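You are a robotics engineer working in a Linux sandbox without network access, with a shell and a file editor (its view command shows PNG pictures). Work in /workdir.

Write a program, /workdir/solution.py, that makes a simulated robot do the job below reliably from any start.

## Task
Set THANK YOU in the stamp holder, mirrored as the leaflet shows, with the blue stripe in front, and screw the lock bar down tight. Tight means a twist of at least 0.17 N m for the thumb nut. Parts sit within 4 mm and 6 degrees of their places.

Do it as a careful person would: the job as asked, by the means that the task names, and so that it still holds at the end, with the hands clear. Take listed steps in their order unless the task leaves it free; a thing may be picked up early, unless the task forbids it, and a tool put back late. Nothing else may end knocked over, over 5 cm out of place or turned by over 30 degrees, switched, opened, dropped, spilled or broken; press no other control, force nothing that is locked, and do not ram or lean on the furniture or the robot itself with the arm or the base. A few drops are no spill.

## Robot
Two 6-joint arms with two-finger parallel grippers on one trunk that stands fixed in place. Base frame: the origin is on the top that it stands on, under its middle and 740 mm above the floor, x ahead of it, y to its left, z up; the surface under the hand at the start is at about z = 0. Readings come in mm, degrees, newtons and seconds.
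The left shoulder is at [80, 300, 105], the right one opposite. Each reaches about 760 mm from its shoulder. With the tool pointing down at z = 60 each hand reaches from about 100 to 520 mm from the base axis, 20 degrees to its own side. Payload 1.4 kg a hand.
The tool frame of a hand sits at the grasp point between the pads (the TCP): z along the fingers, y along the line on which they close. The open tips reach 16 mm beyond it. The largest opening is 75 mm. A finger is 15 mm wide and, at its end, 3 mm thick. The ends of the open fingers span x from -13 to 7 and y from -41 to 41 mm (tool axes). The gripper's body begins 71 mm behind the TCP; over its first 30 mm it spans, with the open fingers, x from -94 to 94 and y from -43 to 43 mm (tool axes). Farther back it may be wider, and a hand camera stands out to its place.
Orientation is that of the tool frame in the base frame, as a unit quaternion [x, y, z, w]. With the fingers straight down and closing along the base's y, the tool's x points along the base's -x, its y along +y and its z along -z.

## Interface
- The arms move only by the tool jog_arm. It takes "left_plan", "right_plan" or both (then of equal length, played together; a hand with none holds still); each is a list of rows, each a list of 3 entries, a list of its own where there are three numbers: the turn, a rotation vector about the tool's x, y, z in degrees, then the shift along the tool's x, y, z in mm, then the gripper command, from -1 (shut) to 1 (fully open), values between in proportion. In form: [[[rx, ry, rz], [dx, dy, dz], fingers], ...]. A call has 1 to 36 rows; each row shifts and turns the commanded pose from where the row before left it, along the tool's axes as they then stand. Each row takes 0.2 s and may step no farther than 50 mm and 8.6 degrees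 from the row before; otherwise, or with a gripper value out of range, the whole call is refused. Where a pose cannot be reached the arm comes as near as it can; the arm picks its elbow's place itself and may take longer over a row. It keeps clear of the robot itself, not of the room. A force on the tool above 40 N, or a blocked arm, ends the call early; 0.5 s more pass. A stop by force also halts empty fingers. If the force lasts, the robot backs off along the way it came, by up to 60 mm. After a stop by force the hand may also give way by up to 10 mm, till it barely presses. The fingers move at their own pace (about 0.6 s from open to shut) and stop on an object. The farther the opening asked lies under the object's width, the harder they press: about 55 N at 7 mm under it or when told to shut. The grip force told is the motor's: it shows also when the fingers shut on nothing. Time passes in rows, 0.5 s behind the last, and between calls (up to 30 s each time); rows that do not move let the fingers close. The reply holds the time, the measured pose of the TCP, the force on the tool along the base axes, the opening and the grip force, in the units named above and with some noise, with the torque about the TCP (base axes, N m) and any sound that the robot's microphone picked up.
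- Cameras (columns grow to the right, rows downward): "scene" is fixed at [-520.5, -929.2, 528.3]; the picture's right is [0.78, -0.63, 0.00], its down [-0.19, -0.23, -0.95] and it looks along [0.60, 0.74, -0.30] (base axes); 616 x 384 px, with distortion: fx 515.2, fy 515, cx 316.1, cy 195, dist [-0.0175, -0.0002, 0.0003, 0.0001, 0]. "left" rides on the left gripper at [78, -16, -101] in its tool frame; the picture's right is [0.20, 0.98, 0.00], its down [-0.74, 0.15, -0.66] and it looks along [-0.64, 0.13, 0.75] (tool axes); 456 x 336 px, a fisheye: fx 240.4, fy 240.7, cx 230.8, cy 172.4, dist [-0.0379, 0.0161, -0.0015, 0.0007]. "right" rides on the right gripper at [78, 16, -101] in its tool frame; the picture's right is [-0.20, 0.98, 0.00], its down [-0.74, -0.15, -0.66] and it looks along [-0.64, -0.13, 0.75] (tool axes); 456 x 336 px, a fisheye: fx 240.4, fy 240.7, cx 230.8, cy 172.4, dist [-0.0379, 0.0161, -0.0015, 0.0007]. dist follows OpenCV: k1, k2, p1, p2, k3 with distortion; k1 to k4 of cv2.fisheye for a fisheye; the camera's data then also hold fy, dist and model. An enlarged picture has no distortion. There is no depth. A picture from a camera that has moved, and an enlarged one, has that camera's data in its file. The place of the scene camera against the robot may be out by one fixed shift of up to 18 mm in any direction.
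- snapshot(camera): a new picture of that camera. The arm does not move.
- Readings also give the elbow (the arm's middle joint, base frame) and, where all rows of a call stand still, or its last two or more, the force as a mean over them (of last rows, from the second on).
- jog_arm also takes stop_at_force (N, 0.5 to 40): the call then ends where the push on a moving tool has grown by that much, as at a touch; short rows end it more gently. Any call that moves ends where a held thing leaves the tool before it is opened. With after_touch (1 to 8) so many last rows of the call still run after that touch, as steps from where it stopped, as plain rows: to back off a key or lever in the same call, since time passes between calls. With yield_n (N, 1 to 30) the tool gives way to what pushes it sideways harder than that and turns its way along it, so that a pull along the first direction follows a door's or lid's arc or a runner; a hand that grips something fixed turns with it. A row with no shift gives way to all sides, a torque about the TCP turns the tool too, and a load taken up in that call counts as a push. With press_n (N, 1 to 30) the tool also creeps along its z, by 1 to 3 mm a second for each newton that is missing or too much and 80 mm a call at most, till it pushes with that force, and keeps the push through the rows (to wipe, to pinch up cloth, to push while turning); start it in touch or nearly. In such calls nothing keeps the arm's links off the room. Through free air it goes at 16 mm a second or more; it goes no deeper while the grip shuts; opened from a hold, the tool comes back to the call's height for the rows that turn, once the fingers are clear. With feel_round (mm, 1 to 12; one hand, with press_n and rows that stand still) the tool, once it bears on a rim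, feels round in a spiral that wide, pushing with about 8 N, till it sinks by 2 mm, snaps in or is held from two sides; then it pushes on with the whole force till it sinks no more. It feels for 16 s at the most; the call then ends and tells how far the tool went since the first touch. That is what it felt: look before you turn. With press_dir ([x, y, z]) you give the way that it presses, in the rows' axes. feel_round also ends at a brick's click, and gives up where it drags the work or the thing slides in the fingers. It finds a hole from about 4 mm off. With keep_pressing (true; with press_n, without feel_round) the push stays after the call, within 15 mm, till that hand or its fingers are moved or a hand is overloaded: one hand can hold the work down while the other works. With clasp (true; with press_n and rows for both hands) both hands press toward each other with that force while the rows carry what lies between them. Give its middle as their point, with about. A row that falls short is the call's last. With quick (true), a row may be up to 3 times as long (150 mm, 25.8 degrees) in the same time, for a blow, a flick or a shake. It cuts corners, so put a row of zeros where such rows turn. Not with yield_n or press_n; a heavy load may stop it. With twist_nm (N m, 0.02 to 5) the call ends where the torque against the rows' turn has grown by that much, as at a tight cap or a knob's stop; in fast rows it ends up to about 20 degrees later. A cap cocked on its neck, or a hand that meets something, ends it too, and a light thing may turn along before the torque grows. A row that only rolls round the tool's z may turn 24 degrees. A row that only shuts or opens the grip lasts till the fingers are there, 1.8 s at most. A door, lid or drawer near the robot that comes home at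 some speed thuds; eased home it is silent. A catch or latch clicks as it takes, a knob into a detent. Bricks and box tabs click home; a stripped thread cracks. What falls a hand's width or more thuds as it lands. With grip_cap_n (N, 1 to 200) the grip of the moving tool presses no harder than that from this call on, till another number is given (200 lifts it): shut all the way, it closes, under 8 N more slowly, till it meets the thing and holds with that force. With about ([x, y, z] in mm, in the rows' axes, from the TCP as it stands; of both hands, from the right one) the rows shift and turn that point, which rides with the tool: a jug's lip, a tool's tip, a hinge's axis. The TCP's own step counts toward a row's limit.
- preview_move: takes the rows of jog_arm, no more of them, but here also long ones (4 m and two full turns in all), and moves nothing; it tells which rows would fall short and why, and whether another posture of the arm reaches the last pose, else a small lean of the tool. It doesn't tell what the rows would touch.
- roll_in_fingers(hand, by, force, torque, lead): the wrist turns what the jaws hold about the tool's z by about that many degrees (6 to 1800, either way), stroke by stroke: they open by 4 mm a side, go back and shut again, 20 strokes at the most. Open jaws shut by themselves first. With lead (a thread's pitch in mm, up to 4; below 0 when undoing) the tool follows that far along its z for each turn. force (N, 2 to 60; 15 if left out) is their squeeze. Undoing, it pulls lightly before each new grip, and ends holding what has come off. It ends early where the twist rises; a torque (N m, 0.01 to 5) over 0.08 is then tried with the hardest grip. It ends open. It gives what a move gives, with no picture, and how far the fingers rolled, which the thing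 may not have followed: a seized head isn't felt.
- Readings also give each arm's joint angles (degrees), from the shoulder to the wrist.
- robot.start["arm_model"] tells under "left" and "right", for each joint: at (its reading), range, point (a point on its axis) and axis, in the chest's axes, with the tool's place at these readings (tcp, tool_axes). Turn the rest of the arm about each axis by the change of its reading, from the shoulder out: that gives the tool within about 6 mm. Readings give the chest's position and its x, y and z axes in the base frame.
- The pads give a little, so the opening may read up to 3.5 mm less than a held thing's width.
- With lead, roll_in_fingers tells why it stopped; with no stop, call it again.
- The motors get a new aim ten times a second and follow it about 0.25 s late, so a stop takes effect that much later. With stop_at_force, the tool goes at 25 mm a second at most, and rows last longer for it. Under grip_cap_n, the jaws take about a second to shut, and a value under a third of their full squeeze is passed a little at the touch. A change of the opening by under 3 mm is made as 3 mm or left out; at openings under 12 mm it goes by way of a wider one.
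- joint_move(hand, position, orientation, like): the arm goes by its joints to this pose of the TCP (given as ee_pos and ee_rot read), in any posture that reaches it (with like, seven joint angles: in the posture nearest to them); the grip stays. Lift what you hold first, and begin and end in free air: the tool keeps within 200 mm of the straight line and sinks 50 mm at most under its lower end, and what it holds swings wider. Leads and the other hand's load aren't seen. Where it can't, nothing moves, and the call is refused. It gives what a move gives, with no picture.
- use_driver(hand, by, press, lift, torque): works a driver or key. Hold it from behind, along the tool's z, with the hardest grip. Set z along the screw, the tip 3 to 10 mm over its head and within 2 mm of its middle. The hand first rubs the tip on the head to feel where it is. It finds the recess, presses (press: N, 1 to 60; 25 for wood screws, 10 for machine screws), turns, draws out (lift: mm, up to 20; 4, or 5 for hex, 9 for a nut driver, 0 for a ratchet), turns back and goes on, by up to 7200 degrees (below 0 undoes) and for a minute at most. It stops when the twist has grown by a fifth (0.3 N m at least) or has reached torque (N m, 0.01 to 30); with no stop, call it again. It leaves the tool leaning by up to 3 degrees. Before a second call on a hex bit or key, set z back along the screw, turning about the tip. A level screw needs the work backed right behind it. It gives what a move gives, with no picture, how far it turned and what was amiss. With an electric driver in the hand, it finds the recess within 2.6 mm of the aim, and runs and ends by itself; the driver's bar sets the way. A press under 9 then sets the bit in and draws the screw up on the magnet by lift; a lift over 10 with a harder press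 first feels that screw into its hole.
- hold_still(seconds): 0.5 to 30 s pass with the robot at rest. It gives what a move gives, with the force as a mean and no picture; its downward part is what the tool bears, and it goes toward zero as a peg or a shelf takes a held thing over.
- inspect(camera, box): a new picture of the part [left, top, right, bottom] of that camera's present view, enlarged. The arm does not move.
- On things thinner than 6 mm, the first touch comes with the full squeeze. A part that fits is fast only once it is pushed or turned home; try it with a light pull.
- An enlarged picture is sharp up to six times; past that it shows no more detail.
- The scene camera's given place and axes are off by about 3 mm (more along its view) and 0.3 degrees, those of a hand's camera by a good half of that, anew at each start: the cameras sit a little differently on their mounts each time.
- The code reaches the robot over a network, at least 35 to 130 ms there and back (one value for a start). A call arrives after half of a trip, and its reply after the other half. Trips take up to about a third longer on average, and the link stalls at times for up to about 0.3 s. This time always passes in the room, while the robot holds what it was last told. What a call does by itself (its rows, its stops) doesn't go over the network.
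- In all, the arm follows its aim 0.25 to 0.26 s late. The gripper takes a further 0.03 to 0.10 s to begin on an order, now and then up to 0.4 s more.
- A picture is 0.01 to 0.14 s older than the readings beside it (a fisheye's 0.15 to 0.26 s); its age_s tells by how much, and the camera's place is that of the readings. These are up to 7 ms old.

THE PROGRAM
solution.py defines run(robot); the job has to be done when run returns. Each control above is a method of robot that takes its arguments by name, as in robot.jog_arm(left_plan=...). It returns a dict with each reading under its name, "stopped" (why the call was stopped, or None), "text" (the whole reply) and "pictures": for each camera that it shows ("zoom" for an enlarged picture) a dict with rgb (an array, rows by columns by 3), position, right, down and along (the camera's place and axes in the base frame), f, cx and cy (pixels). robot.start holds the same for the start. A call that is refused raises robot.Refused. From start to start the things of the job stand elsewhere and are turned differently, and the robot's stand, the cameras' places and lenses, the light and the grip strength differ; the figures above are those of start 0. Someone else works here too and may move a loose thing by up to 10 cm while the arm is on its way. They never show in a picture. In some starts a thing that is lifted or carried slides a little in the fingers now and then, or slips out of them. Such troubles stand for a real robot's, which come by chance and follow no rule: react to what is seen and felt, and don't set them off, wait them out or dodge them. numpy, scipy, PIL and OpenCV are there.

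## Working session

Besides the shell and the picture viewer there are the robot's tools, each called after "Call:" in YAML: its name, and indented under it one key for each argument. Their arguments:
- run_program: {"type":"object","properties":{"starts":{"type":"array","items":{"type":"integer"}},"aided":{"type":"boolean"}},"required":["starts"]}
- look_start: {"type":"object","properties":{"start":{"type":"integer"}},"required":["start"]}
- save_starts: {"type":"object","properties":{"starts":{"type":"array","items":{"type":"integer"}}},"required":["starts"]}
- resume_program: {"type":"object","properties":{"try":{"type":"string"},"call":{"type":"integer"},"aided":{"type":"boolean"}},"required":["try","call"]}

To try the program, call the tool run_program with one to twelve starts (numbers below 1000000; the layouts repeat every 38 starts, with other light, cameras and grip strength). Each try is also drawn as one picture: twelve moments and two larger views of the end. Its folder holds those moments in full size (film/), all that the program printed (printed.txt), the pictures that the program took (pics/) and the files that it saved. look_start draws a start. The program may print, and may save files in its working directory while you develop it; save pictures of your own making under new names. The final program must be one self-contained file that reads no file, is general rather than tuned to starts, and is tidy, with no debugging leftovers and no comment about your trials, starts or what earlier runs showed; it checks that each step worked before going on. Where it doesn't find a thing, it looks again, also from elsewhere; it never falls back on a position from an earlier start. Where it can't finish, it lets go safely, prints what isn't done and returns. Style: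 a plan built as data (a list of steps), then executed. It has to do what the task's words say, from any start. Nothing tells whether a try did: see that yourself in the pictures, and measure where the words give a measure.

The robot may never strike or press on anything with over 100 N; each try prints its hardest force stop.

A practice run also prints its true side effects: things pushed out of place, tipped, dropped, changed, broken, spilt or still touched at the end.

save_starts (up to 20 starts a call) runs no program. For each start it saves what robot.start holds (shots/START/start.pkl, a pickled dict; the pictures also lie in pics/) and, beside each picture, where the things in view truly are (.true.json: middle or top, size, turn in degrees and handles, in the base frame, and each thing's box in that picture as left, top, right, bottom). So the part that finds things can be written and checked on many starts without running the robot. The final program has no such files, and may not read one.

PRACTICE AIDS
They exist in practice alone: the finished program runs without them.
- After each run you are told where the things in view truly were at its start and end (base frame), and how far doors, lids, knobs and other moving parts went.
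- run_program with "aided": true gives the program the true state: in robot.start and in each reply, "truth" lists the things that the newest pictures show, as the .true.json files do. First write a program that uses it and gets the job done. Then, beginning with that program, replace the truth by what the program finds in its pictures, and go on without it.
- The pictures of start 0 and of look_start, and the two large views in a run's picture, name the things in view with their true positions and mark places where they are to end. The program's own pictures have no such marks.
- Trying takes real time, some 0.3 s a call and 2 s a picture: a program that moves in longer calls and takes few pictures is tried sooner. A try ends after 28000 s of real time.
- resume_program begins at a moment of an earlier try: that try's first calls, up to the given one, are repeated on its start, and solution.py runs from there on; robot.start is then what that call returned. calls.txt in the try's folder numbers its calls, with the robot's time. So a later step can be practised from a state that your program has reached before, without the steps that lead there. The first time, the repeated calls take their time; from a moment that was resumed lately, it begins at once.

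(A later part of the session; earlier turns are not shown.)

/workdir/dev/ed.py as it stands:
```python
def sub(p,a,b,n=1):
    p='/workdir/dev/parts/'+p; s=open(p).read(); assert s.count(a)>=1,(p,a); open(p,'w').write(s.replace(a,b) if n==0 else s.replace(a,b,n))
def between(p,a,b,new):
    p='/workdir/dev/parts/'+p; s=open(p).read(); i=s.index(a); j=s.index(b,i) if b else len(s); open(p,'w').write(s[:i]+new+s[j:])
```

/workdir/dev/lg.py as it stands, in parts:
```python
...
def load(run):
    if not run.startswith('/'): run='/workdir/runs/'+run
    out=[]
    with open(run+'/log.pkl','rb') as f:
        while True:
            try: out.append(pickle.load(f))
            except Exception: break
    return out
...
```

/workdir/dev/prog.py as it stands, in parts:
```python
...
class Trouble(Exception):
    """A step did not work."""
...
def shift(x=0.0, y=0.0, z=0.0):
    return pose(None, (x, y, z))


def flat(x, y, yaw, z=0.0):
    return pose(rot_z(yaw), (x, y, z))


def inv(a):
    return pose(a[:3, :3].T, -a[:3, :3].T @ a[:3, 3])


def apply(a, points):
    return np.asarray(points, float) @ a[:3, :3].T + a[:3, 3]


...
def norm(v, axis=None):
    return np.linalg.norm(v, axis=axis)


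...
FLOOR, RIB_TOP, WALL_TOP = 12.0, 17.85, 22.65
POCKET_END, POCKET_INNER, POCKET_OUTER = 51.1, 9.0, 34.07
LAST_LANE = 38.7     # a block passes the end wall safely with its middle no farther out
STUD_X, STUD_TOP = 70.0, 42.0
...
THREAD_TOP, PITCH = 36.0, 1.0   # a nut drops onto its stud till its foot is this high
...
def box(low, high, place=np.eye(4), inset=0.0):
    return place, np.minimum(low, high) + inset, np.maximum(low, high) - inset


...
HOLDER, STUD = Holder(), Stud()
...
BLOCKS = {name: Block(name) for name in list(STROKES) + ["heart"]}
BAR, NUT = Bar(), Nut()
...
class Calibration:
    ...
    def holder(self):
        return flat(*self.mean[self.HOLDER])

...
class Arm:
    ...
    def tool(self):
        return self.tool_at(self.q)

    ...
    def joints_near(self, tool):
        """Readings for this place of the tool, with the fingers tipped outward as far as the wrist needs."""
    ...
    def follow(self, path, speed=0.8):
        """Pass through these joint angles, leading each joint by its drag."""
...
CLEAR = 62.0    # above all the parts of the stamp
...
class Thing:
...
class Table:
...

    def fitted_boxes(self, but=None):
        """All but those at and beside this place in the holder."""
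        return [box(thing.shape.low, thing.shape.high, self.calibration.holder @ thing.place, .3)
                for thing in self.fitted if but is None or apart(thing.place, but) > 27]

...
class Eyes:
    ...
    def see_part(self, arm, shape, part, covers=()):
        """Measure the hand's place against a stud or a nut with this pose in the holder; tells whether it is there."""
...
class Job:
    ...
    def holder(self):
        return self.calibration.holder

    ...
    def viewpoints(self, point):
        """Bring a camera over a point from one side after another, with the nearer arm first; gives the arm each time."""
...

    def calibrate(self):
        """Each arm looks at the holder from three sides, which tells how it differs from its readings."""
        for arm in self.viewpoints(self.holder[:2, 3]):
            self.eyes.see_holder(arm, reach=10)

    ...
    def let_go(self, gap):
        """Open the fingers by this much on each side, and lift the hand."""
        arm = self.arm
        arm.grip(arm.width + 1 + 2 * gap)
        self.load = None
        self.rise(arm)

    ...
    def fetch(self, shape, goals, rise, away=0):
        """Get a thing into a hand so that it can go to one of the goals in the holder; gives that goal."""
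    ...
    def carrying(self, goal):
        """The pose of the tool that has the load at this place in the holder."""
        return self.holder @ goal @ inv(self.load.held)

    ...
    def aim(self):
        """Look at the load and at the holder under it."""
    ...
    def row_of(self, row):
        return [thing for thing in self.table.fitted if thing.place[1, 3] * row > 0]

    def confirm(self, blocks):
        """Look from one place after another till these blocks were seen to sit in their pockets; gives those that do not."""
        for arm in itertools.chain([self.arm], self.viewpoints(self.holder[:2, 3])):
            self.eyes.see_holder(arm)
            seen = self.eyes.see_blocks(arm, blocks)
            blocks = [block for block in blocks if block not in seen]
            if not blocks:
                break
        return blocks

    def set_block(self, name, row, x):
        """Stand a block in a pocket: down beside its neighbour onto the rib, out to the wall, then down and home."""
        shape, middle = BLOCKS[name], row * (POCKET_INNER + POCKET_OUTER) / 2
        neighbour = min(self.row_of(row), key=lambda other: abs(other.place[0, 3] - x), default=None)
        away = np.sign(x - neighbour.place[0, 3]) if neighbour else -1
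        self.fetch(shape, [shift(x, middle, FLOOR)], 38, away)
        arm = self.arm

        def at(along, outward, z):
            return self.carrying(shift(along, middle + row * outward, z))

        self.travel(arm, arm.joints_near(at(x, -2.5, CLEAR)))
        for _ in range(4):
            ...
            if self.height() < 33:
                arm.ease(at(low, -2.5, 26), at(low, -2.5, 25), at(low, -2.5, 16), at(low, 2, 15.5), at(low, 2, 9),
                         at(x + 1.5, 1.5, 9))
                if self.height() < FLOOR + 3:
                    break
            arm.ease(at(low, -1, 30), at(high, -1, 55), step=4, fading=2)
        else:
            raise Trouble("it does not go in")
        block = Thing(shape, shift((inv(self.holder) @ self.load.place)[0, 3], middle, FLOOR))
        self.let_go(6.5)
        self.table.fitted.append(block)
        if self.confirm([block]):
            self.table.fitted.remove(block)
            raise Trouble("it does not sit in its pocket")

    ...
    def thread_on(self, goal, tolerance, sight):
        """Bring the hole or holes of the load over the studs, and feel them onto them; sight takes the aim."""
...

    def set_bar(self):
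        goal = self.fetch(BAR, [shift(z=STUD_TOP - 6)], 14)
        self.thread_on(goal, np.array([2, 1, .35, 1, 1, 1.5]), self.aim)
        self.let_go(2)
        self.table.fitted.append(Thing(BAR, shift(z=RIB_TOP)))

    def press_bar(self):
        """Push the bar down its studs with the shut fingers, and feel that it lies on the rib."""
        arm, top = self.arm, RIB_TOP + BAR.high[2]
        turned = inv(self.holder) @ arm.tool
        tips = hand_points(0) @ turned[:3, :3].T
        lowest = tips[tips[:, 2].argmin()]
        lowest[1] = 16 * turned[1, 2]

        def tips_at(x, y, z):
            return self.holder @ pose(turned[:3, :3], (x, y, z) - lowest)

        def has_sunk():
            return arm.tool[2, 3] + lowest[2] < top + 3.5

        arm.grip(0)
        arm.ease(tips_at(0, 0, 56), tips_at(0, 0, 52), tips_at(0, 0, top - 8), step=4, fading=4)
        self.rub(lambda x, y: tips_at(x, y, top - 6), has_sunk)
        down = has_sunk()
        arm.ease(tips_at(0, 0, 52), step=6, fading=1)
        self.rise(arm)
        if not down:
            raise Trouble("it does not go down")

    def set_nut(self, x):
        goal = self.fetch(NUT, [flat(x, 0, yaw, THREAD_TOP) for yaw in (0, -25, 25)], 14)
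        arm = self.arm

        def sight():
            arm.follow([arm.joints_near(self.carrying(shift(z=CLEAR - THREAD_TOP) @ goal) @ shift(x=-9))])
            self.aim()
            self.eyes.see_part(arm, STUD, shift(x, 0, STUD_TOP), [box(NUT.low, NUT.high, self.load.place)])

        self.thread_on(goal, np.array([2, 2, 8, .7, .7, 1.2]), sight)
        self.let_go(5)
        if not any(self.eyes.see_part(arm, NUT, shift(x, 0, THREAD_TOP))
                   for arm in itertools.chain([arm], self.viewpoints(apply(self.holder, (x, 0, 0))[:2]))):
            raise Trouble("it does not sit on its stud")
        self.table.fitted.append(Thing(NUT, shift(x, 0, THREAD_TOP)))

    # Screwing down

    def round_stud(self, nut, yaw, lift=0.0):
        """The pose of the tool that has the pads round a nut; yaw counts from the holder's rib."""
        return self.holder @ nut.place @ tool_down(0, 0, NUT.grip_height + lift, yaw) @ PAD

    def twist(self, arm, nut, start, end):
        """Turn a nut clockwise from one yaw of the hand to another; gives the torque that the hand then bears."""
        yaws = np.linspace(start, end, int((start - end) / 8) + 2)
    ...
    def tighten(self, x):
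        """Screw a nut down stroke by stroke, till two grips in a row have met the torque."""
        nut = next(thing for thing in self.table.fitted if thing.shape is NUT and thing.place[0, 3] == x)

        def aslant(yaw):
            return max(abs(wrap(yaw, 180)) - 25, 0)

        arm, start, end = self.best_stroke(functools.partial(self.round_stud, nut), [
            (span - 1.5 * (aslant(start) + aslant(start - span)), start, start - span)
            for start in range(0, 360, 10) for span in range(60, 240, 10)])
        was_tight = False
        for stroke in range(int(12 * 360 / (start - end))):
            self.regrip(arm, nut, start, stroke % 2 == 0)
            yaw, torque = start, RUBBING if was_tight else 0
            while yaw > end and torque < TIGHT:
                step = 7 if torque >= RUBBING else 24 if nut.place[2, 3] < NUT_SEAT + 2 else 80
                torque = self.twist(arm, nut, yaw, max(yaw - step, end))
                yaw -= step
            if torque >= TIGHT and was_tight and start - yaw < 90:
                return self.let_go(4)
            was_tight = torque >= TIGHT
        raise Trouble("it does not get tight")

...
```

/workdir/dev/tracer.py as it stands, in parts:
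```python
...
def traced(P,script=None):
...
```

```bash
cd /workdir; cat > /tmp/e.py <<'E'
import sys; sys.path.insert(0,'/workdir/dev')
from ed import *
J='85_job.py'
sub(J,'''    def set_block(self, name, row, x):
        """Stand a block in a pocket: down beside its neighbour onto the rib, out to the wall, then down and home."""
        shape, middle = BLOCKS[name], row * (POCKET_INNER + POCKET_OUTER) / 2
        neighbour = min(self.row_of(row), key=lambda other: abs(other.place[0, 3] - x), default=None)
''','''    def insert(self, shape, row, x):
        """Stand a block in a pocket: down beside its neighbour onto the rib, out to the wall, then down and home."""
        middle = row * POCKET_MIDDLE
        neighbour = min(self.row_of(row), key=lambda other: abs(other.place[0, 3] - x), default=None)
''')
sub(J,'''        block = Thing(shape, shift((inv(self.holder) @ self.load.place)[0, 3], middle, FLOOR))
        self.let_go(6.5)
        self.table.fitted.append(block)
        if self.confirm([block]):
''','''        self.table.fitted.append(Thing(shape, shift((inv(self.holder) @ self.load.place)[0, 3], middle, FLOOR)))
        self.let_go(6.5)

    def set_block(self, name, row, x):
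        if not self.table.fitted_at(BLOCKS[name], x):
            self.insert(BLOCKS[name], row, x)
        block = self.table.fitted[-1]
        if self.confirm([block]):
''')
between(J,"    def set_bar(self):","    def press_bar",'''    def set_bar(self):
        if not self.table.fitted_at(BAR, 0):
            goal = self.fetch(BAR, [shift(z=STUD_TOP - 6)], 14)
            self.thread_on(goal, np.array([2, 1, .35, 1, 1, 1.5]), self.aim)
            self.table.fitted.append(Thing(BAR, shift(z=RIB_TOP)))
            self.let_go(2)

''')
between(J,"    def set_nut(self, x):","    # Screwing down",'''    def set_nut(self, x):
        place = shift(x, 0, THREAD_TOP)

        def sight():
            self.arm.follow([self.arm.joints_near(self.carrying(shift(z=CLEAR - THREAD_TOP) @ goal) @ shift(x=-9))])
            self.aim()
            self.eyes.see_part(self.arm, STUD, shift(x, 0, STUD_TOP), [box(NUT.low, NUT.high, self.load.place)])

        if not self.table.fitted_at(NUT, x):
            goal = self.fetch(NUT, [place @ flat(0, 0, yaw) for yaw in (0, -25, 25)], 14)
            self.thread_on(goal, np.array([2, 2, 8, .7, .7, 1.2]), sight)
            self.table.fitted.append(Thing(NUT, place))
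            self.let_go(5)
        if not any(self.eyes.see_part(arm, NUT, place) for arm in self.cameras(apply(self.holder, (x, 0, 0))[:2])):
            self.table.fitted.pop()
            raise Trouble("it does not sit on its stud")

''')
sub(J,"itertools.chain([self.arm], self.viewpoints(self.holder[:2, 3]))","self.cameras(self.holder[:2, 3])")
sub(J,'''    def calibrate(self):''','''    def cameras(self, point):
        """The working arm as it stands, then the viewpoints."""
        return itertools.chain([self.arm] if self.arm and norm(self.arm.tool[:2, 3] - point) < 100 else [], self.viewpoints(point))

    def calibrate(self):''')
sub(J,"next(thing for thing in self.table.fitted if thing.shape is NUT and thing.place[0, 3] == x)","self.table.fitted_at(NUT, x)")
sub('70_table.py','''    def fitted_boxes(''','''    def fitted_at(self, shape, x):
        return next((thing for thing in self.fitted if thing.shape is shape and abs(thing.place[0, 3] - x) < 35), None)

    def fitted_boxes(''')
sub('30_shapes.py','POCKET_END, POCKET_INNER, POCKET_OUTER = 51.1, 9.0, 34.07','POCKET_END, POCKET_INNER, POCKET_MIDDLE, POCKET_OUTER = 51.1, 9.0, 21.53, 34.07')
E
python /tmp/e.py && python dev/build.py && cat > solution.py <<'E'
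import sys; sys.path.insert(0,'/workdir/dev')
import prog, tracer
run=tracer.traced(prog)
E
grep -n "fitted_boxes" dev/prog.py
```

```text
1148:    def fitted_boxes(self, but=None):
1429:            covers = in_camera(view, list(covers) + self.table.fitted_boxes() + self.table.loose_boxes())
1463:                others = in_camera(view, beside + self.table.fitted_boxes(block.place))
```

Call:
run_program:
  starts: [39,18,22,28,30,31,34,9,3,8]
  aided: true

```text
start 39: the program ran to its end; ended at 1392 s after 773 calls; force stops 0; side effects: none; picture: runs/033_start39/film.png
truly, at the start (base frame, mm): stamp holder middle [368.0, 20.0, 21.0], turned 96.0 degrees; letter t block middle [231.0, 96.0, 17.0], turned 121.0 degrees; letter h block middle [154.0, 246.0, 17.0], turned -128.0 degrees; letter a block middle [169.0, -11.0, 17.0], turned 137.0 degrees; letter n block middle [326.0, 186.0, 17.0], turned -161.0 degrees; letter k block middle [499.0, 35.0, 17.0], turned 131.0 degrees; heart block middle [471.0, 207.0, 17.0], turned 138.0 degrees; letter y block middle [501.0, -36.0, 17.0], turned -129.0 degrees; letter o block middle [330.0, -285.0, 17.0], turned 110.0 degrees; letter u block middle [381.0, 286.0, 17.0], turned -30.0 degrees; heart block middle [201.0, -108.0, 17.0], turned 169.0 degrees; lock bar middle [455.0, 10.0, 6.0], turned -88.0 degrees; thumb nut middle [404.0, -144.0, 7.0], turned -138.0 degrees; thumb nut middle [476.0, -161.0, 7.0], turned -42.0 degrees; lantern post middle [435.0, -383.0, 80.0], turned 90.0 degrees; letter v block middle [325.0, 265.0, 17.0], turned -89.0 degrees
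truly, at the end (base frame, mm): stamp holder middle [363.0, 22.0, 21.0], turned -97.0 degrees; letter t block middle [384.0, -21.0, 29.0], turned -97.0 degrees; letter h block middle [386.0, -1.0, 29.0], turned -96.0 degrees; letter a block middle [388.0, 19.0, 29.0], turned -96.0 degrees; letter n block middle [390.0, 39.0, 29.0], turned 84.0 degrees; letter k block middle [393.0, 59.0, 29.0], turned -96.0 degrees; heart block middle [281.0, 47.0, 17.0], turned 180.0 degrees; letter y block middle [343.0, 5.0, 29.0], turned -97.0 degrees; letter o block middle [345.0, 25.0, 29.0], turned -97.0 degrees; letter u block middle [348.0, 48.0, 29.0], turned -97.0 degrees; heart block middle [340.0, -16.0, 29.0], turned -97.0 degrees; lock bar middle [409.0, 222.0, 6.0], turned -120.0 degrees; thumb nut middle [404.0, -144.0, 7.0], turned -138.0 degrees; thumb nut middle [476.0, -161.0, 7.0], turned -42.0 degrees; doily panel middle [285.0, -449.0, 59.0], turned 0.0 degrees; doily panel middle [285.0, -411.0, 59.0], turned 0.0 degrees
truly, parts that move: pink mailer right back ear turns from 90 (shut) to 0 (open) degrees: 0 at the start, 0 to 0 on the way, 0 at the end; pink mailer right lid wing turns from 90 (shut) to 0 (open) degrees: 0 at the start, 0 to 0 on the way, 0 at the end; pink mailer right inner wall turns from 90 (shut) to 0 (open) degrees: 0 at the start, 0 to 0 on the way, 0 at the end
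Not done: set the left heart; check both rows; put the lock bar on; press the lock bar down; put the

start 18: the program ran to its end; ended at 630 s after 764 calls; force stops 0; side effects: none; picture: runs/033_start18/film.png
truly, at the start (base frame, mm): stamp holder middle [315.0, 69.0, 21.0], turned 89.0 degrees; letter t block middle [333.0, -101.0, 17.0], turned 122.0 degrees; letter h block middle [134.0, 294.0, 17.0], turned 32.0 degrees; letter a block middle [147.0, 76.0, 17.0], turned 60.0 degrees; letter n block middle [270.0, 199.0, 17.0], turned 26.0 degrees; letter k block middle [260.0, 320.0, 17.0], turned -111.0 degrees; heart block middle [202.0, 111.0, 17.0], turned 153.0 degrees; letter y block middle [281.0, -72.0, 17.0], turned -81.0 degrees; letter o block middle [379.0, -213.0, 17.0], turned -141.0 degrees; letter u block middle [245.0, -132.0, 17.0], turned -113.0 degrees; heart block middle [169.0, 196.0, 17.0], turned 34.0 degrees; lock bar middle [440.0, -50.0, 6.0], turned -114.0 degrees; thumb nut middle [450.0, -191.0, 7.0], turned 158.0 degrees; thumb nut middle [556.0, -183.0, 7.0], turned 4.0 degrees; lantern post middle [435.0, -383.0, 80.0], turned 90.0 degrees; letter v block middle [325.0, 265.0, 17.0], turned -89.0 degrees
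truly, at the end (base frame, mm): stamp holder middle [311.0, 72.0, 21.0], turned -96.0 degrees; letter t block middle [331.0, 28.0, 29.0], turned -97.0 degrees; letter h block middle [134.0, 294.0, 17.0], turned 32.0 degrees; letter a block middle [147.0, 76.0, 17.0], turned 60.0 degrees; letter n block middle [270.0, 199.0, 17.0], turned 26.0 degrees; letter k block middle [260.0, 320.0, 17.0], turned -111.0 degrees; heart block middle [159.0, -49.0, 17.0], turned 60.0 degrees; letter y block middle [281.0, -72.0, 17.0], turned -81.0 degrees; letter o block middle [379.0, -213.0, 17.0], turned -141.0 degrees; letter u block middle [245.0, -132.0, 17.0], turned -113.0 degrees; heart block middle [169.0, 196.0, 17.0], turned 34.0 degrees; lock bar middle [440.0, -50.0, 6.0], turned -114.0 degrees; thumb nut middle [450.0, -191.0, 7.0], turned 158.0 degrees; thumb nut middle [556.0, -183.0, 7.0], turned 4.0 degrees; doily panel middle [285.0, -411.0, 59.0], turned 0.0 degrees; doily panel middle [285.0, -449.0, 59.0], turned 0.0 degrees
truly, parts that move: pink mailer right back ear turns from 90 (shut) to 0 (open) degrees: 0 at the start, 0 to 0 on the way, 0 at the end; pink mailer right lid wing turns from 90 (shut) to 0 (open) degrees: 0 at the start, 0 to 0 on the way, 0 at the end
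Not done: set H; set A; set N; set K; set Y; set O; set U; set the right heart; set the left heart;

start 22: the program ran to its end; ended at 1699 s after 876 calls; force stops 0; side effects: none; picture: runs/033_start22/film.png
truly, at the start (base frame, mm): stamp holder middle [338.0, 8.0, 21.0], turned 102.0 degrees; letter t block middle [183.0, -15.0, 17.0], turned 109.0 degrees; letter h block middle [458.0, 190.0, 17.0], turned 174.0 degrees; letter a block middle [199.0, 52.0, 17.0], turned 36.0 degrees; letter n block middle [268.0, 310.0, 17.0], turned 47.0 degrees; letter k block middle [247.0, 150.0, 17.0], turned 137.0 degrees; heart block middle [444.0, 256.0, 17.0], turned -115.0 degrees; letter y block middle [320.0, -327.0, 17.0], turned 13.0 degrees; letter o block middle [306.0, -137.0, 17.0], turned 101.0 degrees; letter u block middle [91.0, 122.0, 17.0], turned 88.0 degrees; heart block middle [299.0, 191.0, 17.0], turned 107.0 degrees; lock bar middle [476.0, 63.0, 6.0], turned 92.0 degrees; thumb nut middle [482.0, -250.0, 7.0], turned -113.0 degrees; thumb nut middle [101.0, -83.0, 7.0], turned -126.0 degrees; lantern post middle [435.0, -383.0, 80.0], turned 90.0 degrees; letter v block middle [325.0, 265.0, 17.0], turned -89.0 degrees
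truly, at the end (base frame, mm): stamp holder middle [331.0, 8.0, 21.0], turned -98.0 degrees; letter t block middle [350.0, -35.0, 29.0], turned -98.0 degrees; letter h block middle [353.0, -16.0, 29.0], turned 82.0 degrees; letter a block middle [356.0, 4.0, 29.0], turned -98.0 degrees; letter n block middle [358.0, 24.0, 29.0], turned -98.0 degrees; letter k block middle [361.0, 44.0, 29.0], turned -98.0 degrees; heart block middle [307.0, -29.0, 29.0], turned -98.0 degrees; letter y block middle [310.0, -9.0, 29.0], turned -98.0 degrees; letter o block middle [313.0, 11.0, 29.0], turned 82.0 degrees; letter u block middle [316.0, 31.0, 29.0], turned -98.0 degrees; heart block middle [319.0, 51.0, 29.0], turned -98.0 degrees; lock bar middle [334.0, 8.0, 24.0], turned 82.0 degrees; thumb nut middle [344.0, 77.0, 36.0], turned 13.0 degrees; thumb nut middle [324.0, -61.0, 36.0], turned 65.0 degrees; doily panel middle [285.0, -449.0, 59.0], turned 0.0 degrees; doily panel middle [285.0, -411.0, 59.0], turned 0.0 degrees
truly, parts that move: pink mailer right back ear turns from 90 (shut) to 0 (open) degrees: 0 at the start, 0 to 0 on the way, 0 at the end; pink mailer right lid wing turns from 90 (shut) to 0 (open) degrees: 0 at the start, 0 to 0 on the way, 0 at the end
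THANK YOU is set and the lock bar is tight.

start 28: the program ran to its end; ended at 2037 s after 1059 calls; force stops 0; side effects: none; picture: runs/033_start28/film.png
truly, at the start (base frame, mm): stamp holder middle [321.0, 482.0, 21.0], turned 85.0 degrees; letter t block middle [218.0, 424.0, 17.0], turned 149.0 degrees; letter h block middle [385.0, 669.0, 17.0], turned 44.0 degrees; letter a block middle [223.0, 118.0, 17.0], turned 91.0 degrees; letter n block middle [217.0, 701.0, 17.0], turned -7.0 degrees; letter k block middle [188.0, 655.0, 17.0], turned 73.0 degrees; heart block middle [46.0, 678.0, 17.0], turned -106.0 degrees; letter y block middle [259.0, 342.0, 17.0], turned -92.0 degrees; letter o block middle [231.0, 476.0, 17.0], turned 143.0 degrees; letter u block middle [296.0, 625.0, 17.0], turned 16.0 degrees; heart block middle [63.0, 620.0, 17.0], turned -37.0 degrees; lock bar middle [426.0, 445.0, 6.0], turned -96.0 degrees; thumb nut middle [192.0, 368.0, 7.0], turned 49.0 degrees; thumb nut middle [328.0, 302.0, 7.0], turned 8.0 degrees; letter v block middle [275.0, 715.0, 17.0], turned -89.0 degrees; lantern post middle [385.0, -77.0, 80.0], turned -90.0 degrees
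truly, at the end (base frame, mm): stamp holder middle [323.0, 477.0, 21.0], turned -72.0 degrees; letter t block middle [360.0, 446.0, 29.0], turned -72.0 degrees; letter h block middle [354.0, 465.0, 29.0], turned -72.0 degrees; letter a block middle [347.0, 484.0, 29.0], turned -72.0 degrees; letter n block middle [341.0, 503.0, 29.0], turned -72.0 degrees; letter k block middle [335.0, 522.0, 29.0], turned -72.0 degrees; heart block middle [294.0, 509.0, 29.0], turned -73.0 degrees; letter y block middle [312.0, 452.0, 29.0], turned -72.0 degrees; letter o block middle [306.0, 471.0, 29.0], turned 108.0 degrees; letter u block middle [300.0, 490.0, 29.0], turned -73.0 degrees; heart block middle [319.0, 433.0, 29.0], turned -72.0 degrees; lock bar middle [327.0, 478.0, 24.0], turned 108.0 degrees; thumb nut middle [348.0, 412.0, 36.0], turned -129.0 degrees; thumb nut middle [305.0, 545.0, 36.0], turned -81.0 degrees; letter e block middle [275.0, 205.0, 17.0], turned -87.0 degrees; letter l block middle [210.0, 205.0, 17.0], turned -97.0 degrees
truly, parts that move: pink mailer right inner wall turns from 90 (shut) to 0 (open) degrees: 0 at the start, 0 to 0 on the way, 0 at the end
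Not done: press the lock bar down

start 30: the program ran to its end; ended at 2005 s after 1043 calls; force stops 0; side effects: none; picture: runs/033_start30/film.png
truly, at the start (base frame, mm): stamp holder middle [363.0, 23.0, 21.0], turned 85.0 degrees; letter t block middle [267.0, -8.0, 17.0], turned 103.0 degrees; letter h block middle [219.0, -59.0, 17.0], turned 112.0 degrees; letter a block middle [433.0, -298.0, 17.0], turned -93.0 degrees; letter n block middle [237.0, 206.0, 17.0], turned 65.0 degrees; letter k block middle [216.0, -186.0, 17.0], turned 178.0 degrees; letter y block middle [166.0, -33.0, 17.0], turned -25.0 degrees; letter o block middle [371.0, -277.0, 17.0], turned -178.0 degrees; letter u block middle [137.0, 49.0, 17.0], turned 74.0 degrees; heart block middle [462.0, -217.0, 17.0], turned 81.0 degrees; lock bar middle [455.0, -57.0, 6.0], turned -89.0 degrees; thumb nut middle [402.0, -186.0, 7.0], turned 8.0 degrees; thumb nut middle [281.0, -250.0, 7.0], turned -47.0 degrees; letter e block middle [325.0, -295.0, 17.0], turned -87.0 degrees; letter v block middle [325.0, 215.0, 17.0], turned -89.0 degrees; lantern post middle [435.0, -433.0, 80.0], turned 90.0 degrees
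truly, at the end (base frame, mm): stamp holder middle [364.0, 25.0, 21.0], turned -123.0 degrees; letter t block middle [363.0, -24.0, 29.0], turned -123.0 degrees; letter h block middle [374.0, -7.0, 29.0], turned 57.0 degrees; letter a block middle [385.0, 10.0, 29.0], turned -123.0 degrees; letter n block middle [396.0, 27.0, 29.0], turned -123.0 degrees; letter k block middle [406.0, 44.0, 29.0], turned -123.0 degrees; heart block middle [370.0, 68.0, 29.0], turned -123.0 degrees; letter y block middle [338.0, 17.0, 29.0], turned -123.0 degrees; letter o block middle [349.0, 34.0, 29.0], turned -123.0 degrees; letter u block middle [359.0, 51.0, 29.0], turned -123.0 degrees; heart block middle [327.0, 0.0, 29.0], turned -123.0 degrees; lock bar middle [367.0, 23.0, 24.0], turned -123.0 degrees; thumb nut middle [329.0, -36.0, 36.0], turned 143.0 degrees; thumb nut middle [405.0, 81.0, 36.0], turned 55.0 degrees; doily panel middle [285.0, -461.0, 59.0], turned 0.0 degrees; doily panel middle [285.0, -499.0, 59.0], turned 0.0 degrees
truly, parts that move: pink mailer right back ear turns from 90 (shut) to 0 (open) degrees: 0 at the start, 0 to 0 on the way, 0 at the end; pink mailer right lid wing turns from 90 (shut) to 0 (open) degrees: 0 at the start, 0 to 0 on the way, 0 at the end; pink mailer right inner wall turns from 90 (shut) to 0 (open) degrees: 0 at the start, 0 to 0 on the way, 0 at the end
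THANK YOU is set and the lock bar is tight.

start 31: the program ran to its end; ended at 3714 s after 2987 calls; force stops 0; side effects: none; picture: runs/033_start31/film.png
truly, at the start (base frame, mm): stamp holder middle [331.0, 37.0, 21.0], turned -1.0 degrees; letter t block middle [133.0, -203.0, 17.0], turned 35.0 degrees; letter h block middle [313.0, 338.0, 17.0], turned -162.0 degrees; letter a block middle [157.0, 75.0, 17.0], turned -162.0 degrees; letter n block middle [325.0, 209.0, 17.0], turned 3.0 degrees; letter k block middle [378.0, 206.0, 17.0], turned 174.0 degrees; heart block middle [165.0, -58.0, 17.0], turned -146.0 degrees; letter y block middle [366.0, -100.0, 17.0], turned -82.0 degrees; letter o block middle [342.0, -193.0, 17.0], turned -175.0 degrees; letter u block middle [432.0, 232.0, 17.0], turned 112.0 degrees; heart block middle [219.0, -59.0, 17.0], turned 38.0 degrees; lock bar middle [478.0, 50.0, 6.0], turned -100.0 degrees; thumb nut middle [295.0, -59.0, 7.0], turned 68.0 degrees; thumb nut middle [445.0, -218.0, 7.0], turned -143.0 degrees; lantern post middle [435.0, -383.0, 80.0], turned 90.0 degrees; letter v block middle [325.0, 265.0, 17.0], turned -89.0 degrees
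truly, at the end (base frame, mm): stamp holder middle [334.0, 34.0, 21.0], turned -78.0 degrees; letter t block middle [363.0, -1.0, 28.0], turned -77.0 degrees; letter h block middle [359.0, 19.0, 28.0], turned 102.0 degrees; letter a block middle [355.0, 38.0, 28.0], turned -78.0 degrees; letter n block middle [350.0, 58.0, 28.0], turned -78.0 degrees; letter k block middle [335.0, 76.0, 30.0], turned -77.0 degrees; heart block middle [307.0, 69.0, 29.0], turned -78.0 degrees; letter y block middle [320.0, 10.0, 29.0], turned -78.0 degrees; letter o block middle [316.0, 29.0, 29.0], turned -78.0 degrees; letter u block middle [312.0, 49.0, 29.0], turned -78.0 degrees; heart block middle [324.0, -10.0, 29.0], turned -78.0 degrees; lock bar middle [258.0, -26.0, 6.0], turned -54.0 degrees; thumb nut middle [356.0, -152.0, 7.0], turned 69.0 degrees; thumb nut middle [445.0, -218.0, 7.0], turned -143.0 degrees; doily panel middle [285.0, -449.0, 59.0], turned 0.0 degrees; doily panel middle [285.0, -411.0, 59.0], turned 0.0 degrees
truly, parts that move: pink mailer right back ear turns from 90 (shut) to 0 (open) degrees: 0 at the start, 0 to 0 on the way, 0 at the end; pink mailer right lid wing turns from 90 (shut) to 0 (open) degrees: 0 at the start, 0 to 0 on the way, 0 at the end; pink mailer right inner wall turns from 90 (shut) to 0 (open) degrees: 0 at the start, 0 to 0 on the way, 0 at the end
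Not done: put the lock bar on; press the lock bar down; put the right nut on; put the left nut on; t

start 34: the program ran to its end; ended at 322 s after 270 calls; force stops 2, the hardest at 42 N; side effects: none; picture: runs/033_start34/film.png
truly, at the start (base frame, mm): stamp holder middle [274.0, -11.0, 21.0], turned -164.0 degrees; letter t block middle [56.0, 176.0, 17.0], turned 14.0 degrees; letter h block middle [367.0, 292.0, 17.0], turned -40.0 degrees; letter a block middle [198.0, 107.0, 17.0], turned -103.0 degrees; letter n block middle [183.0, 159.0, 17.0], turned 180.0 degrees; letter k block middle [296.0, 206.0, 17.0], turned 15.0 degrees; heart block middle [1.0, 162.0, 17.0], turned -149.0 degrees; letter y block middle [312.0, 113.0, 17.0], turned -4.0 degrees; letter o block middle [387.0, -249.0, 17.0], turned -10.0 degrees; letter u block middle [337.0, 160.0, 17.0], turned -172.0 degrees; heart block middle [254.0, 260.0, 17.0], turned -137.0 degrees; lock bar middle [406.0, 79.0, 6.0], turned -89.0 degrees; thumb nut middle [151.0, 116.0, 7.0], turned -84.0 degrees; thumb nut middle [242.0, 128.0, 7.0], turned 92.0 degrees; lantern post middle [385.0, -333.0, 80.0], turned 90.0 degrees; letter e block middle [275.0, -195.0, 17.0], turned -87.0 degrees
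truly, at the end (base frame, mm): stamp holder middle [270.0, -19.0, 21.0], turned -100.0 degrees; letter t block middle [56.0, 176.0, 17.0], turned 14.0 degrees; letter h block middle [367.0, 292.0, 17.0], turned -40.0 degrees; letter a block middle [198.0, 107.0, 17.0], turned -103.0 degrees; letter n block middle [183.0, 159.0, 17.0], turned 180.0 degrees; letter k block middle [296.0, 206.0, 17.0], turned 15.0 degrees; heart block middle [1.0, 162.0, 17.0], turned -149.0 degrees; letter y block middle [312.0, 113.0, 17.0], turned -4.0 degrees; letter o block middle [387.0, -249.0, 17.0], turned -10.0 degrees; letter u block middle [337.0, 160.0, 17.0], turned -172.0 degrees; heart block middle [254.0, 260.0, 17.0], turned -137.0 degrees; lock bar middle [406.0, 79.0, 6.0], turned -89.0 degrees; thumb nut middle [151.0, 116.0, 7.0], turned -84.0 degrees; thumb nut middle [242.0, 128.0, 7.0], turned 92.0 degrees; doily panel middle [235.0, -437.0, 59.0], turned 0.0 degrees; doily panel middle [235.0, -399.0, 59.0], turned 0.0 degrees
Not done: set T; set H; set A; set N; set K; set Y; set O; set U; set the right heart; set the left

start 9: the program ran to its end; ended at 906 s after 512 calls; force stops 0; side effects: none; picture: runs/033_start9/film.png
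truly, at the start (base frame, mm): stamp holder middle [261.0, 19.0, 21.0], turned -97.0 degrees; letter t block middle [416.0, -83.0, 17.0], turned -168.0 degrees; letter h block middle [111.0, 135.0, 17.0], turned -26.0 degrees; letter a block middle [225.0, -119.0, 17.0], turned 112.0 degrees; letter n block middle [408.0, 246.0, 17.0], turned -119.0 degrees; letter k block middle [338.0, 182.0, 17.0], turned 64.0 degrees; heart block middle [292.0, 154.0, 17.0], turned -97.0 degrees; letter y block middle [404.0, -142.0, 17.0], turned -178.0 degrees; letter o block middle [43.0, -104.0, 17.0], turned 117.0 degrees; letter u block middle [254.0, 196.0, 17.0], turned 127.0 degrees; heart block middle [109.0, 51.0, 17.0], turned -7.0 degrees; lock bar middle [391.0, 30.0, 6.0], turned 57.0 degrees; thumb nut middle [356.0, -221.0, 7.0], turned 26.0 degrees; thumb nut middle [123.0, -119.0, 7.0], turned -177.0 degrees; lantern post middle [385.0, -333.0, 80.0], turned 90.0 degrees; letter v block middle [275.0, 315.0, 17.0], turned -89.0 degrees
truly, at the end (base frame, mm): stamp holder middle [261.0, 19.0, 21.0], turned -97.0 degrees; letter t block middle [282.0, -24.0, 29.0], turned -97.0 degrees; letter h block middle [284.0, -5.0, 29.0], turned -97.0 degrees; letter a block middle [286.0, 15.0, 29.0], turned -97.0 degrees; letter n block middle [288.0, 35.0, 29.0], turned 83.0 degrees; letter k block middle [329.0, 124.0, 17.0], turned 0.0 degrees; heart block middle [292.0, 154.0, 17.0], turned -97.0 degrees; letter y block middle [404.0, -142.0, 17.0], turned -178.0 degrees; letter o block middle [43.0, -104.0, 17.0], turned 117.0 degrees; letter u block middle [254.0, 196.0, 17.0], turned 127.0 degrees; heart block middle [109.0, 51.0, 17.0], turned -7.0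 degrees; lock bar middle [391.0, 30.0, 6.0], turned 57.0 degrees; thumb nut middle [356.0, -221.0, 7.0], turned 26.0 degrees; thumb nut middle [123.0, -119.0, 7.0], turned -177.0 degrees; doily panel middle [235.0, -437.0, 59.0], turned 0.0 degrees; doily panel middle [235.0, -475.0, 59.0], turned 0.0 degrees
Not done: set K; set Y; set O; set U; set the right heart; set the left heart; check both rows; put

start 3: the program ran to its end; ended at 2336 s after 1571 calls; force stops 0; side effects: none; picture: runs/033_start3/film.png
truly, at the start (base frame, mm): stamp holder middle [309.0, 106.0, 21.0], turned -90.0 degrees; letter t block middle [427.0, 7.0, 17.0], turned -112.0 degrees; letter h block middle [453.0, 381.0, 17.0], turned 100.0 degrees; letter a block middle [527.0, -131.0, 17.0], turned -157.0 degrees; letter n block middle [254.0, 299.0, 17.0], turned -129.0 degrees; letter k block middle [414.0, 147.0, 17.0], turned -45.0 degrees; heart block middle [216.0, 124.0, 17.0], turned 103.0 degrees; letter y block middle [157.0, 56.0, 17.0], turned 150.0 degrees; letter o block middle [234.0, 245.0, 17.0], turned -7.0 degrees; letter u block middle [371.0, -75.0, 17.0], turned -94.0 degrees; heart block middle [286.0, -25.0, 17.0], turned 6.0 degrees; lock bar middle [478.0, 193.0, 6.0], turned 102.0 degrees; thumb nut middle [169.0, 178.0, 7.0], turned 13.0 degrees; thumb nut middle [171.0, -100.0, 7.0], turned -147.0 degrees; lantern post middle [434.0, -285.0, 80.0], turned 90.0 degrees; lantern post middle [435.0, -341.0, 80.0], turned 90.0 degrees
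truly, at the end (base frame, mm): stamp holder middle [309.0, 106.0, 21.0], turned -90.0 degrees; letter t block middle [334.0, 65.0, 29.0], turned -90.0 degrees; letter h block middle [334.0, 85.0, 29.0], turned 90.0 degrees; letter a block middle [334.0, 105.0, 29.0], turned -90.0 degrees; letter n block middle [334.0, 125.0, 29.0], turned 90.0 degrees; letter k block middle [334.0, 145.0, 29.0], turned -90.0 degrees; heart block middle [291.0, 145.0, 29.0], turned -90.0 degrees; letter y block middle [291.0, 85.0, 29.0], turned -90.0 degrees; letter o block middle [291.0, 105.0, 29.0], turned 91.0 degrees; letter u block middle [291.0, 125.0, 29.0], turned -90.0 degrees; heart block middle [290.0, 65.0, 29.0], turned -90.0 degrees; lock bar middle [312.0, 105.0, 24.0], turned 90.0 degrees; thumb nut middle [312.0, 36.0, 36.0], turned -121.0 degrees; thumb nut middle [312.0, 176.0, 36.0], turned 105.0 degrees; doily panel middle [285.0, -425.0, 59.0], turned 0.0 degrees; doily panel middle [285.0, -387.0, 59.0], turned 0.0 degrees
THANK YOU is set and the lock bar is tight.

start 8: the program ran to its end; ended at 802 s after 650 calls; force stops 0; side effects: none; picture: runs/033_start8/film.png
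truly, at the start (base frame, mm): stamp holder middle [292.0, -26.0, 21.0], turned -100.0 degrees; letter t block middle [170.0, -18.0, 17.0], turned 173.0 degrees; letter h block middle [107.0, -130.0, 17.0], turned -31.0 degrees; letter a block middle [244.0, -208.0, 17.0], turned 91.0 degrees; letter n block middle [125.0, -72.0, 17.0], turned 117.0 degrees; letter k block middle [189.0, -68.0, 17.0], turned -37.0 degrees; heart block middle [78.0, -23.0, 17.0], turned 135.0 degrees; letter y block middle [288.0, -165.0, 17.0], turned 174.0 degrees; letter u block middle [373.0, 125.0, 17.0], turned 15.0 degrees; heart block middle [283.0, 173.0, 17.0], turned -50.0 degrees; lock bar middle [414.0, -139.0, 6.0], turned -99.0 degrees; thumb nut middle [198.0, 76.0, 7.0], turned 71.0 degrees; thumb nut middle [329.0, -352.0, 7.0], turned 60.0 degrees; lantern post middle [385.0, -433.0, 80.0], turned 90.0 degrees; letter e block middle [275.0, -295.0, 17.0], turned -87.0 degrees; letter v block middle [275.0, 215.0, 17.0], turned -89.0 degrees
truly, at the end (base frame, mm): stamp holder middle [292.0, -26.0, 21.0], turned -100.0 degrees; letter t block middle [310.0, -70.0, 29.0], turned -100.0 degrees; letter h block middle [314.0, -50.0, 29.0], turned -100.0 degrees; letter a block middle [317.0, -31.0, 29.0], turned -100.0 degrees; letter n block middle [320.0, -11.0, 29.0], turned 80.0 degrees; letter k block middle [324.0, 9.0, 29.0], turned -100.0 degrees; heart block middle [78.0, -23.0, 17.0], turned 135.0 degrees; letter y block middle [271.0, -41.0, 29.0], turned -100.0 degrees; letter o block middle [275.0, -18.0, 29.0], turned 80.0 degrees; letter u block middle [279.0, 2.0, 29.0], turned -100.0 degrees; heart block middle [283.0, 173.0, 17.0], turned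 -50.0 degrees; lock bar middle [414.0, -139.0, 6.0], turned -99.0 degrees; thumb nut middle [198.0, 76.0, 7.0], turned 71.0 degrees; thumb nut middle [329.0, -352.0, 7.0], turned 60.0 degrees; doily panel middle [235.0, -461.0, 59.0], turned 0.0 degrees; doily panel middle [235.0, -499.0, 59.0], turned 0.0 degrees
truly, parts that move: pink mailer right lid wing turns from 90 (shut) to 0 (open) degrees: 0 at the start, 0 to 0 on the way, 0 at the end; pink mailer right back ear turns from 90 (shut) to 0 (open) degrees: 0 at the start, 0 to 0 on the way, 0 at the end
Not done: set the right heart; set the left heart; check both rows; put the lock bar on; press the l
```

```bash
cd /workdir; for s in 39 18 34 9 8; do echo "=== $s"; grep -a -v '  load \|  holder \|  at \|measure\| took\|=====' runs/033_start$s/out.txt | grep -a -v 'blocks [^U]*$' | cut -c1-150 | tail -22; done
```

```text
=== 39
 603 1114  blocks U -23.4 u[-24 -22 29 y0 t0]
 603 1114 move heart right turn 180 lean 10 (202 -104 170) -> (342 -14 -97) effort 0.0 last
 618 1137  blocks Y 20.0 UNSEEN y[22 -21 29 y1 t0]
 628 1161 move heart left turn 180 lean 20 (472 210 139) -> (285 50 180) effort 0.8 DETOUR
 653 1205 move heart right turn 180 lean 10 (285 49 -180) -> (352 65 -97) effort 0.8 last
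 673 1236  blocks U -23.5 u[-24 -22 29 y0 t0]
set the left heart: out of reach
 673 1236 RECOVER
 685 1256 move heart right turn 180 lean 10 (285 49 -180) -> (352 65 -97) effort 0.8 last
 702 1282  blocks U -23.5 u[-24 -22 29 y0 t0]
set the left heart: out of reach
 702 1282 RECOVER
 713 1301 move heart right turn 180 lean 10 (286 50 180) -> (352 65 -97) effort 0.8 last
 729 1322  blocks U -23.7 u[-24 -22 29 y0 t0]
set the left heart: out of reach
 729 1322 RECOVER
 740 1342 move heart right turn 180 lean 10 (286 51 -180) -> (352 65 -97) effort 0.8 last
 757 1365  blocks U -23.6 u[-24 -22 29 y0 t0]
set the left heart: out of reach
 757 1365 RECOVER
Not done: set the left heart; check both rows; put the lock bar on; press the lock bar down; put the right nut on; put the left nut on; tighten the ri
END clock 1392 calls 773 pics 234 cpu 65 mem 258
=== 18
 735  613 move H left turn 180 lean -10 (137 294 -148) -> (235 25 180) effort 420.1 DETOUR
 737  615   blocked 28 32
 738  615   blocked 19 32
 739  615   blocked 23 32
 739  615 move H right turn 90 lean 40 (137 294 32) -> (235 25 0) effort 421.9 DETOUR
 744  619   blocked 29 32
 745  619   blocked 19 32
 746  619   blocked 19 32
 747  619   blocked 19 32
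 748  619   blocked 23 32
 749  619   blocked 23 32
 750  619   blocked 23 32
 750  619 move H left turn 180 lean -30 (137 294 -148) -> (385 175 -90) effort 422.8 DETOUR
 756  624   blocked 28 32
 756  624 move H left turn 0 lean -10 (137 294 32) -> (235 25 0) effort 435.1 DETOUR
 758  626   blocked 28 32
 759  626   blocked 19 32
 760  626   blocked 23 32
set H: it cannot be got hold of
 760  626 RECOVER
Not done: set H; set A; set N; set K; set Y; set O; set U; set the right heart; set the left heart; check both rows; put the lock bar on; press the lo
END clock 630 calls 764 pics 97 cpu 82 mem 257
=== 34
   #251 jog_arm: stops so far: 2, the hardest at 42 N
   #253 jog_arm: stops so far: 2, the hardest at 42 N
set T: the fingers did not get round it
 253  288 RECOVER
   #254 hold_still: stops so far: 2, the hardest at 42 N
   #255 jog_arm: stops so far: 2, the hardest at 42 N
 255  292 move T left turn 180 lean -10 (46 178 14) -> (160 -50 -150) effort 7.4 DETOUR
   #256 jog_arm: stops so far: 2, the hardest at 42 N
   #257 joint_move: stops so far: 2, the hardest at 42 N
   #259 jog_arm: stops so far: 2, the hardest at 42 N
   #261 jog_arm: stops so far: 2, the hardest at 42 N
   #262 jog_arm: stops so far: 2, the hardest at 42 N
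   #264 jog_arm: stops so far: 2, the hardest at 42 N
   #265 jog_arm: stops so far: 2, the hardest at 42 N
set T: the fingers did not get round it
 265  311 RECOVER
   #266 hold_still: stops so far: 2, the hardest at 42 N
   #267 jog_arm: stops so far: 2, the hardest at 42 N
   #268 joint_move: stops so far: 2, the hardest at 42 N
   #270 jog_arm: stops so far: 2, the hardest at 42 N
Not done: set T; set H; set A; set N; set K; set Y; set O; set U; set the right heart; set the left heart; check both rows; put the lock bar on; press
END clock 322 calls 270 pics 93 cpu 41 mem 259
=== 9
 323  496  blocks N -19.3 UNSEEN n[-23 22 29 y180 t0]
 333  521  blocks N -19.3 UNSEEN n[-19 22 29 y180 t0]
 343  545  blocks N -19.3 UNSEEN n[-21 22 29 y179 t0]
 354  570  blocks N -19.3 UNSEEN n[-19 22 29 y180 t0]
set K: it does not go in
 361  594 RECOVER
 373  615 move K left turn 0 lean 10 (335 126 0) -> (293 53 -97) effort 0.0 last
 389  637  blocks N -19.3 UNSEEN n[-19 21 29 y180 t0]
 400  663  blocks N -19.3 UNSEEN n[-19 22 29 y180 t0]
 410  687  blocks N -19.3 UNSEEN n[-20 22 29 y180 t0]
 421  711  blocks N -19.3 UNSEEN n[-19 21 29 y-179 t0]
set K: it does not go in
 429  735 RECOVER
 441  756 move K left turn 0 lean 10 (334 126 0) -> (293 52 -97) effort 0.0 last
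 458  782  blocks N -19.3 UNSEEN n[-19 21 29 y-179 t0]
 468  807  blocks N -19.3 UNSEEN n[-19 21 29 y180 t0]
 478  830  blocks N -19.3 UNSEEN n[-19 22 29 y180 t0]
 488  854  blocks N -19.3 UNSEEN n[-21 21 29 y-179 t0]
set K: it does not go in
 495  878 RECOVER
Not done: set K; set Y; set O; set U; set the right heart; set the left heart; check both rows; put the lock bar on; press the lock bar down; put the 
END clock 906 calls 512 pics 210 cpu 58 mem 264
=== 8
 616  776 move heart left turn 90 lean 0 (71 -24 136) -> (210 0 150) effort 88.4 DETOUR
 621  780   blocked 30 32
 621  780 move heart right turn -90 lean -10 (71 -24 136) -> (210 0 180) effort 88.9 DETOUR
 626  784   blocked 30 32
 626  784 move heart right turn -90 lean 20 (71 -24 136) -> (210 0 150) effort 90.0 DETOUR
 628  785   blocked 30 32
 628  785 move heart right turn 0 lean 30 (71 -24 136) -> (260 100 0) effort 91.9 DETOUR
 630  787   blocked 30 32
 630  787 move heart right turn 0 lean 20 (71 -24 136) -> (210 0 0) effort 93.9 DETOUR
 632  788   blocked 30 32
 632  788 move heart left turn 90 lean 20 (71 -24 136) -> (210 0 150) effort 94.2 DETOUR
 637  792   blocked 30 32
 637  792 move heart right turn -90 lean 0 (71 -24 136) -> (210 0 150) effort 95.5 DETOUR
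 642  796   blocked 30 32
 642  796 move heart right turn 180 lean -20 (71 -24 136) -> (210 0 0) effort 95.9 DETOUR
 644  797   blocked 30 32
 644  797 move heart right turn -90 lean 30 (71 -24 136) -> (210 0 150) effort 96.2 DETOUR
 646  799   blocked 30 32
set the right heart: it cannot be got hold of
 646  799 RECOVER
Not done: set the right heart; set the left heart; check both rows; put the lock bar on; press the lock bar down; put the right nut on; put the left n
END clock 802 calls 650 pics 150 cpu 80 mem 254
```

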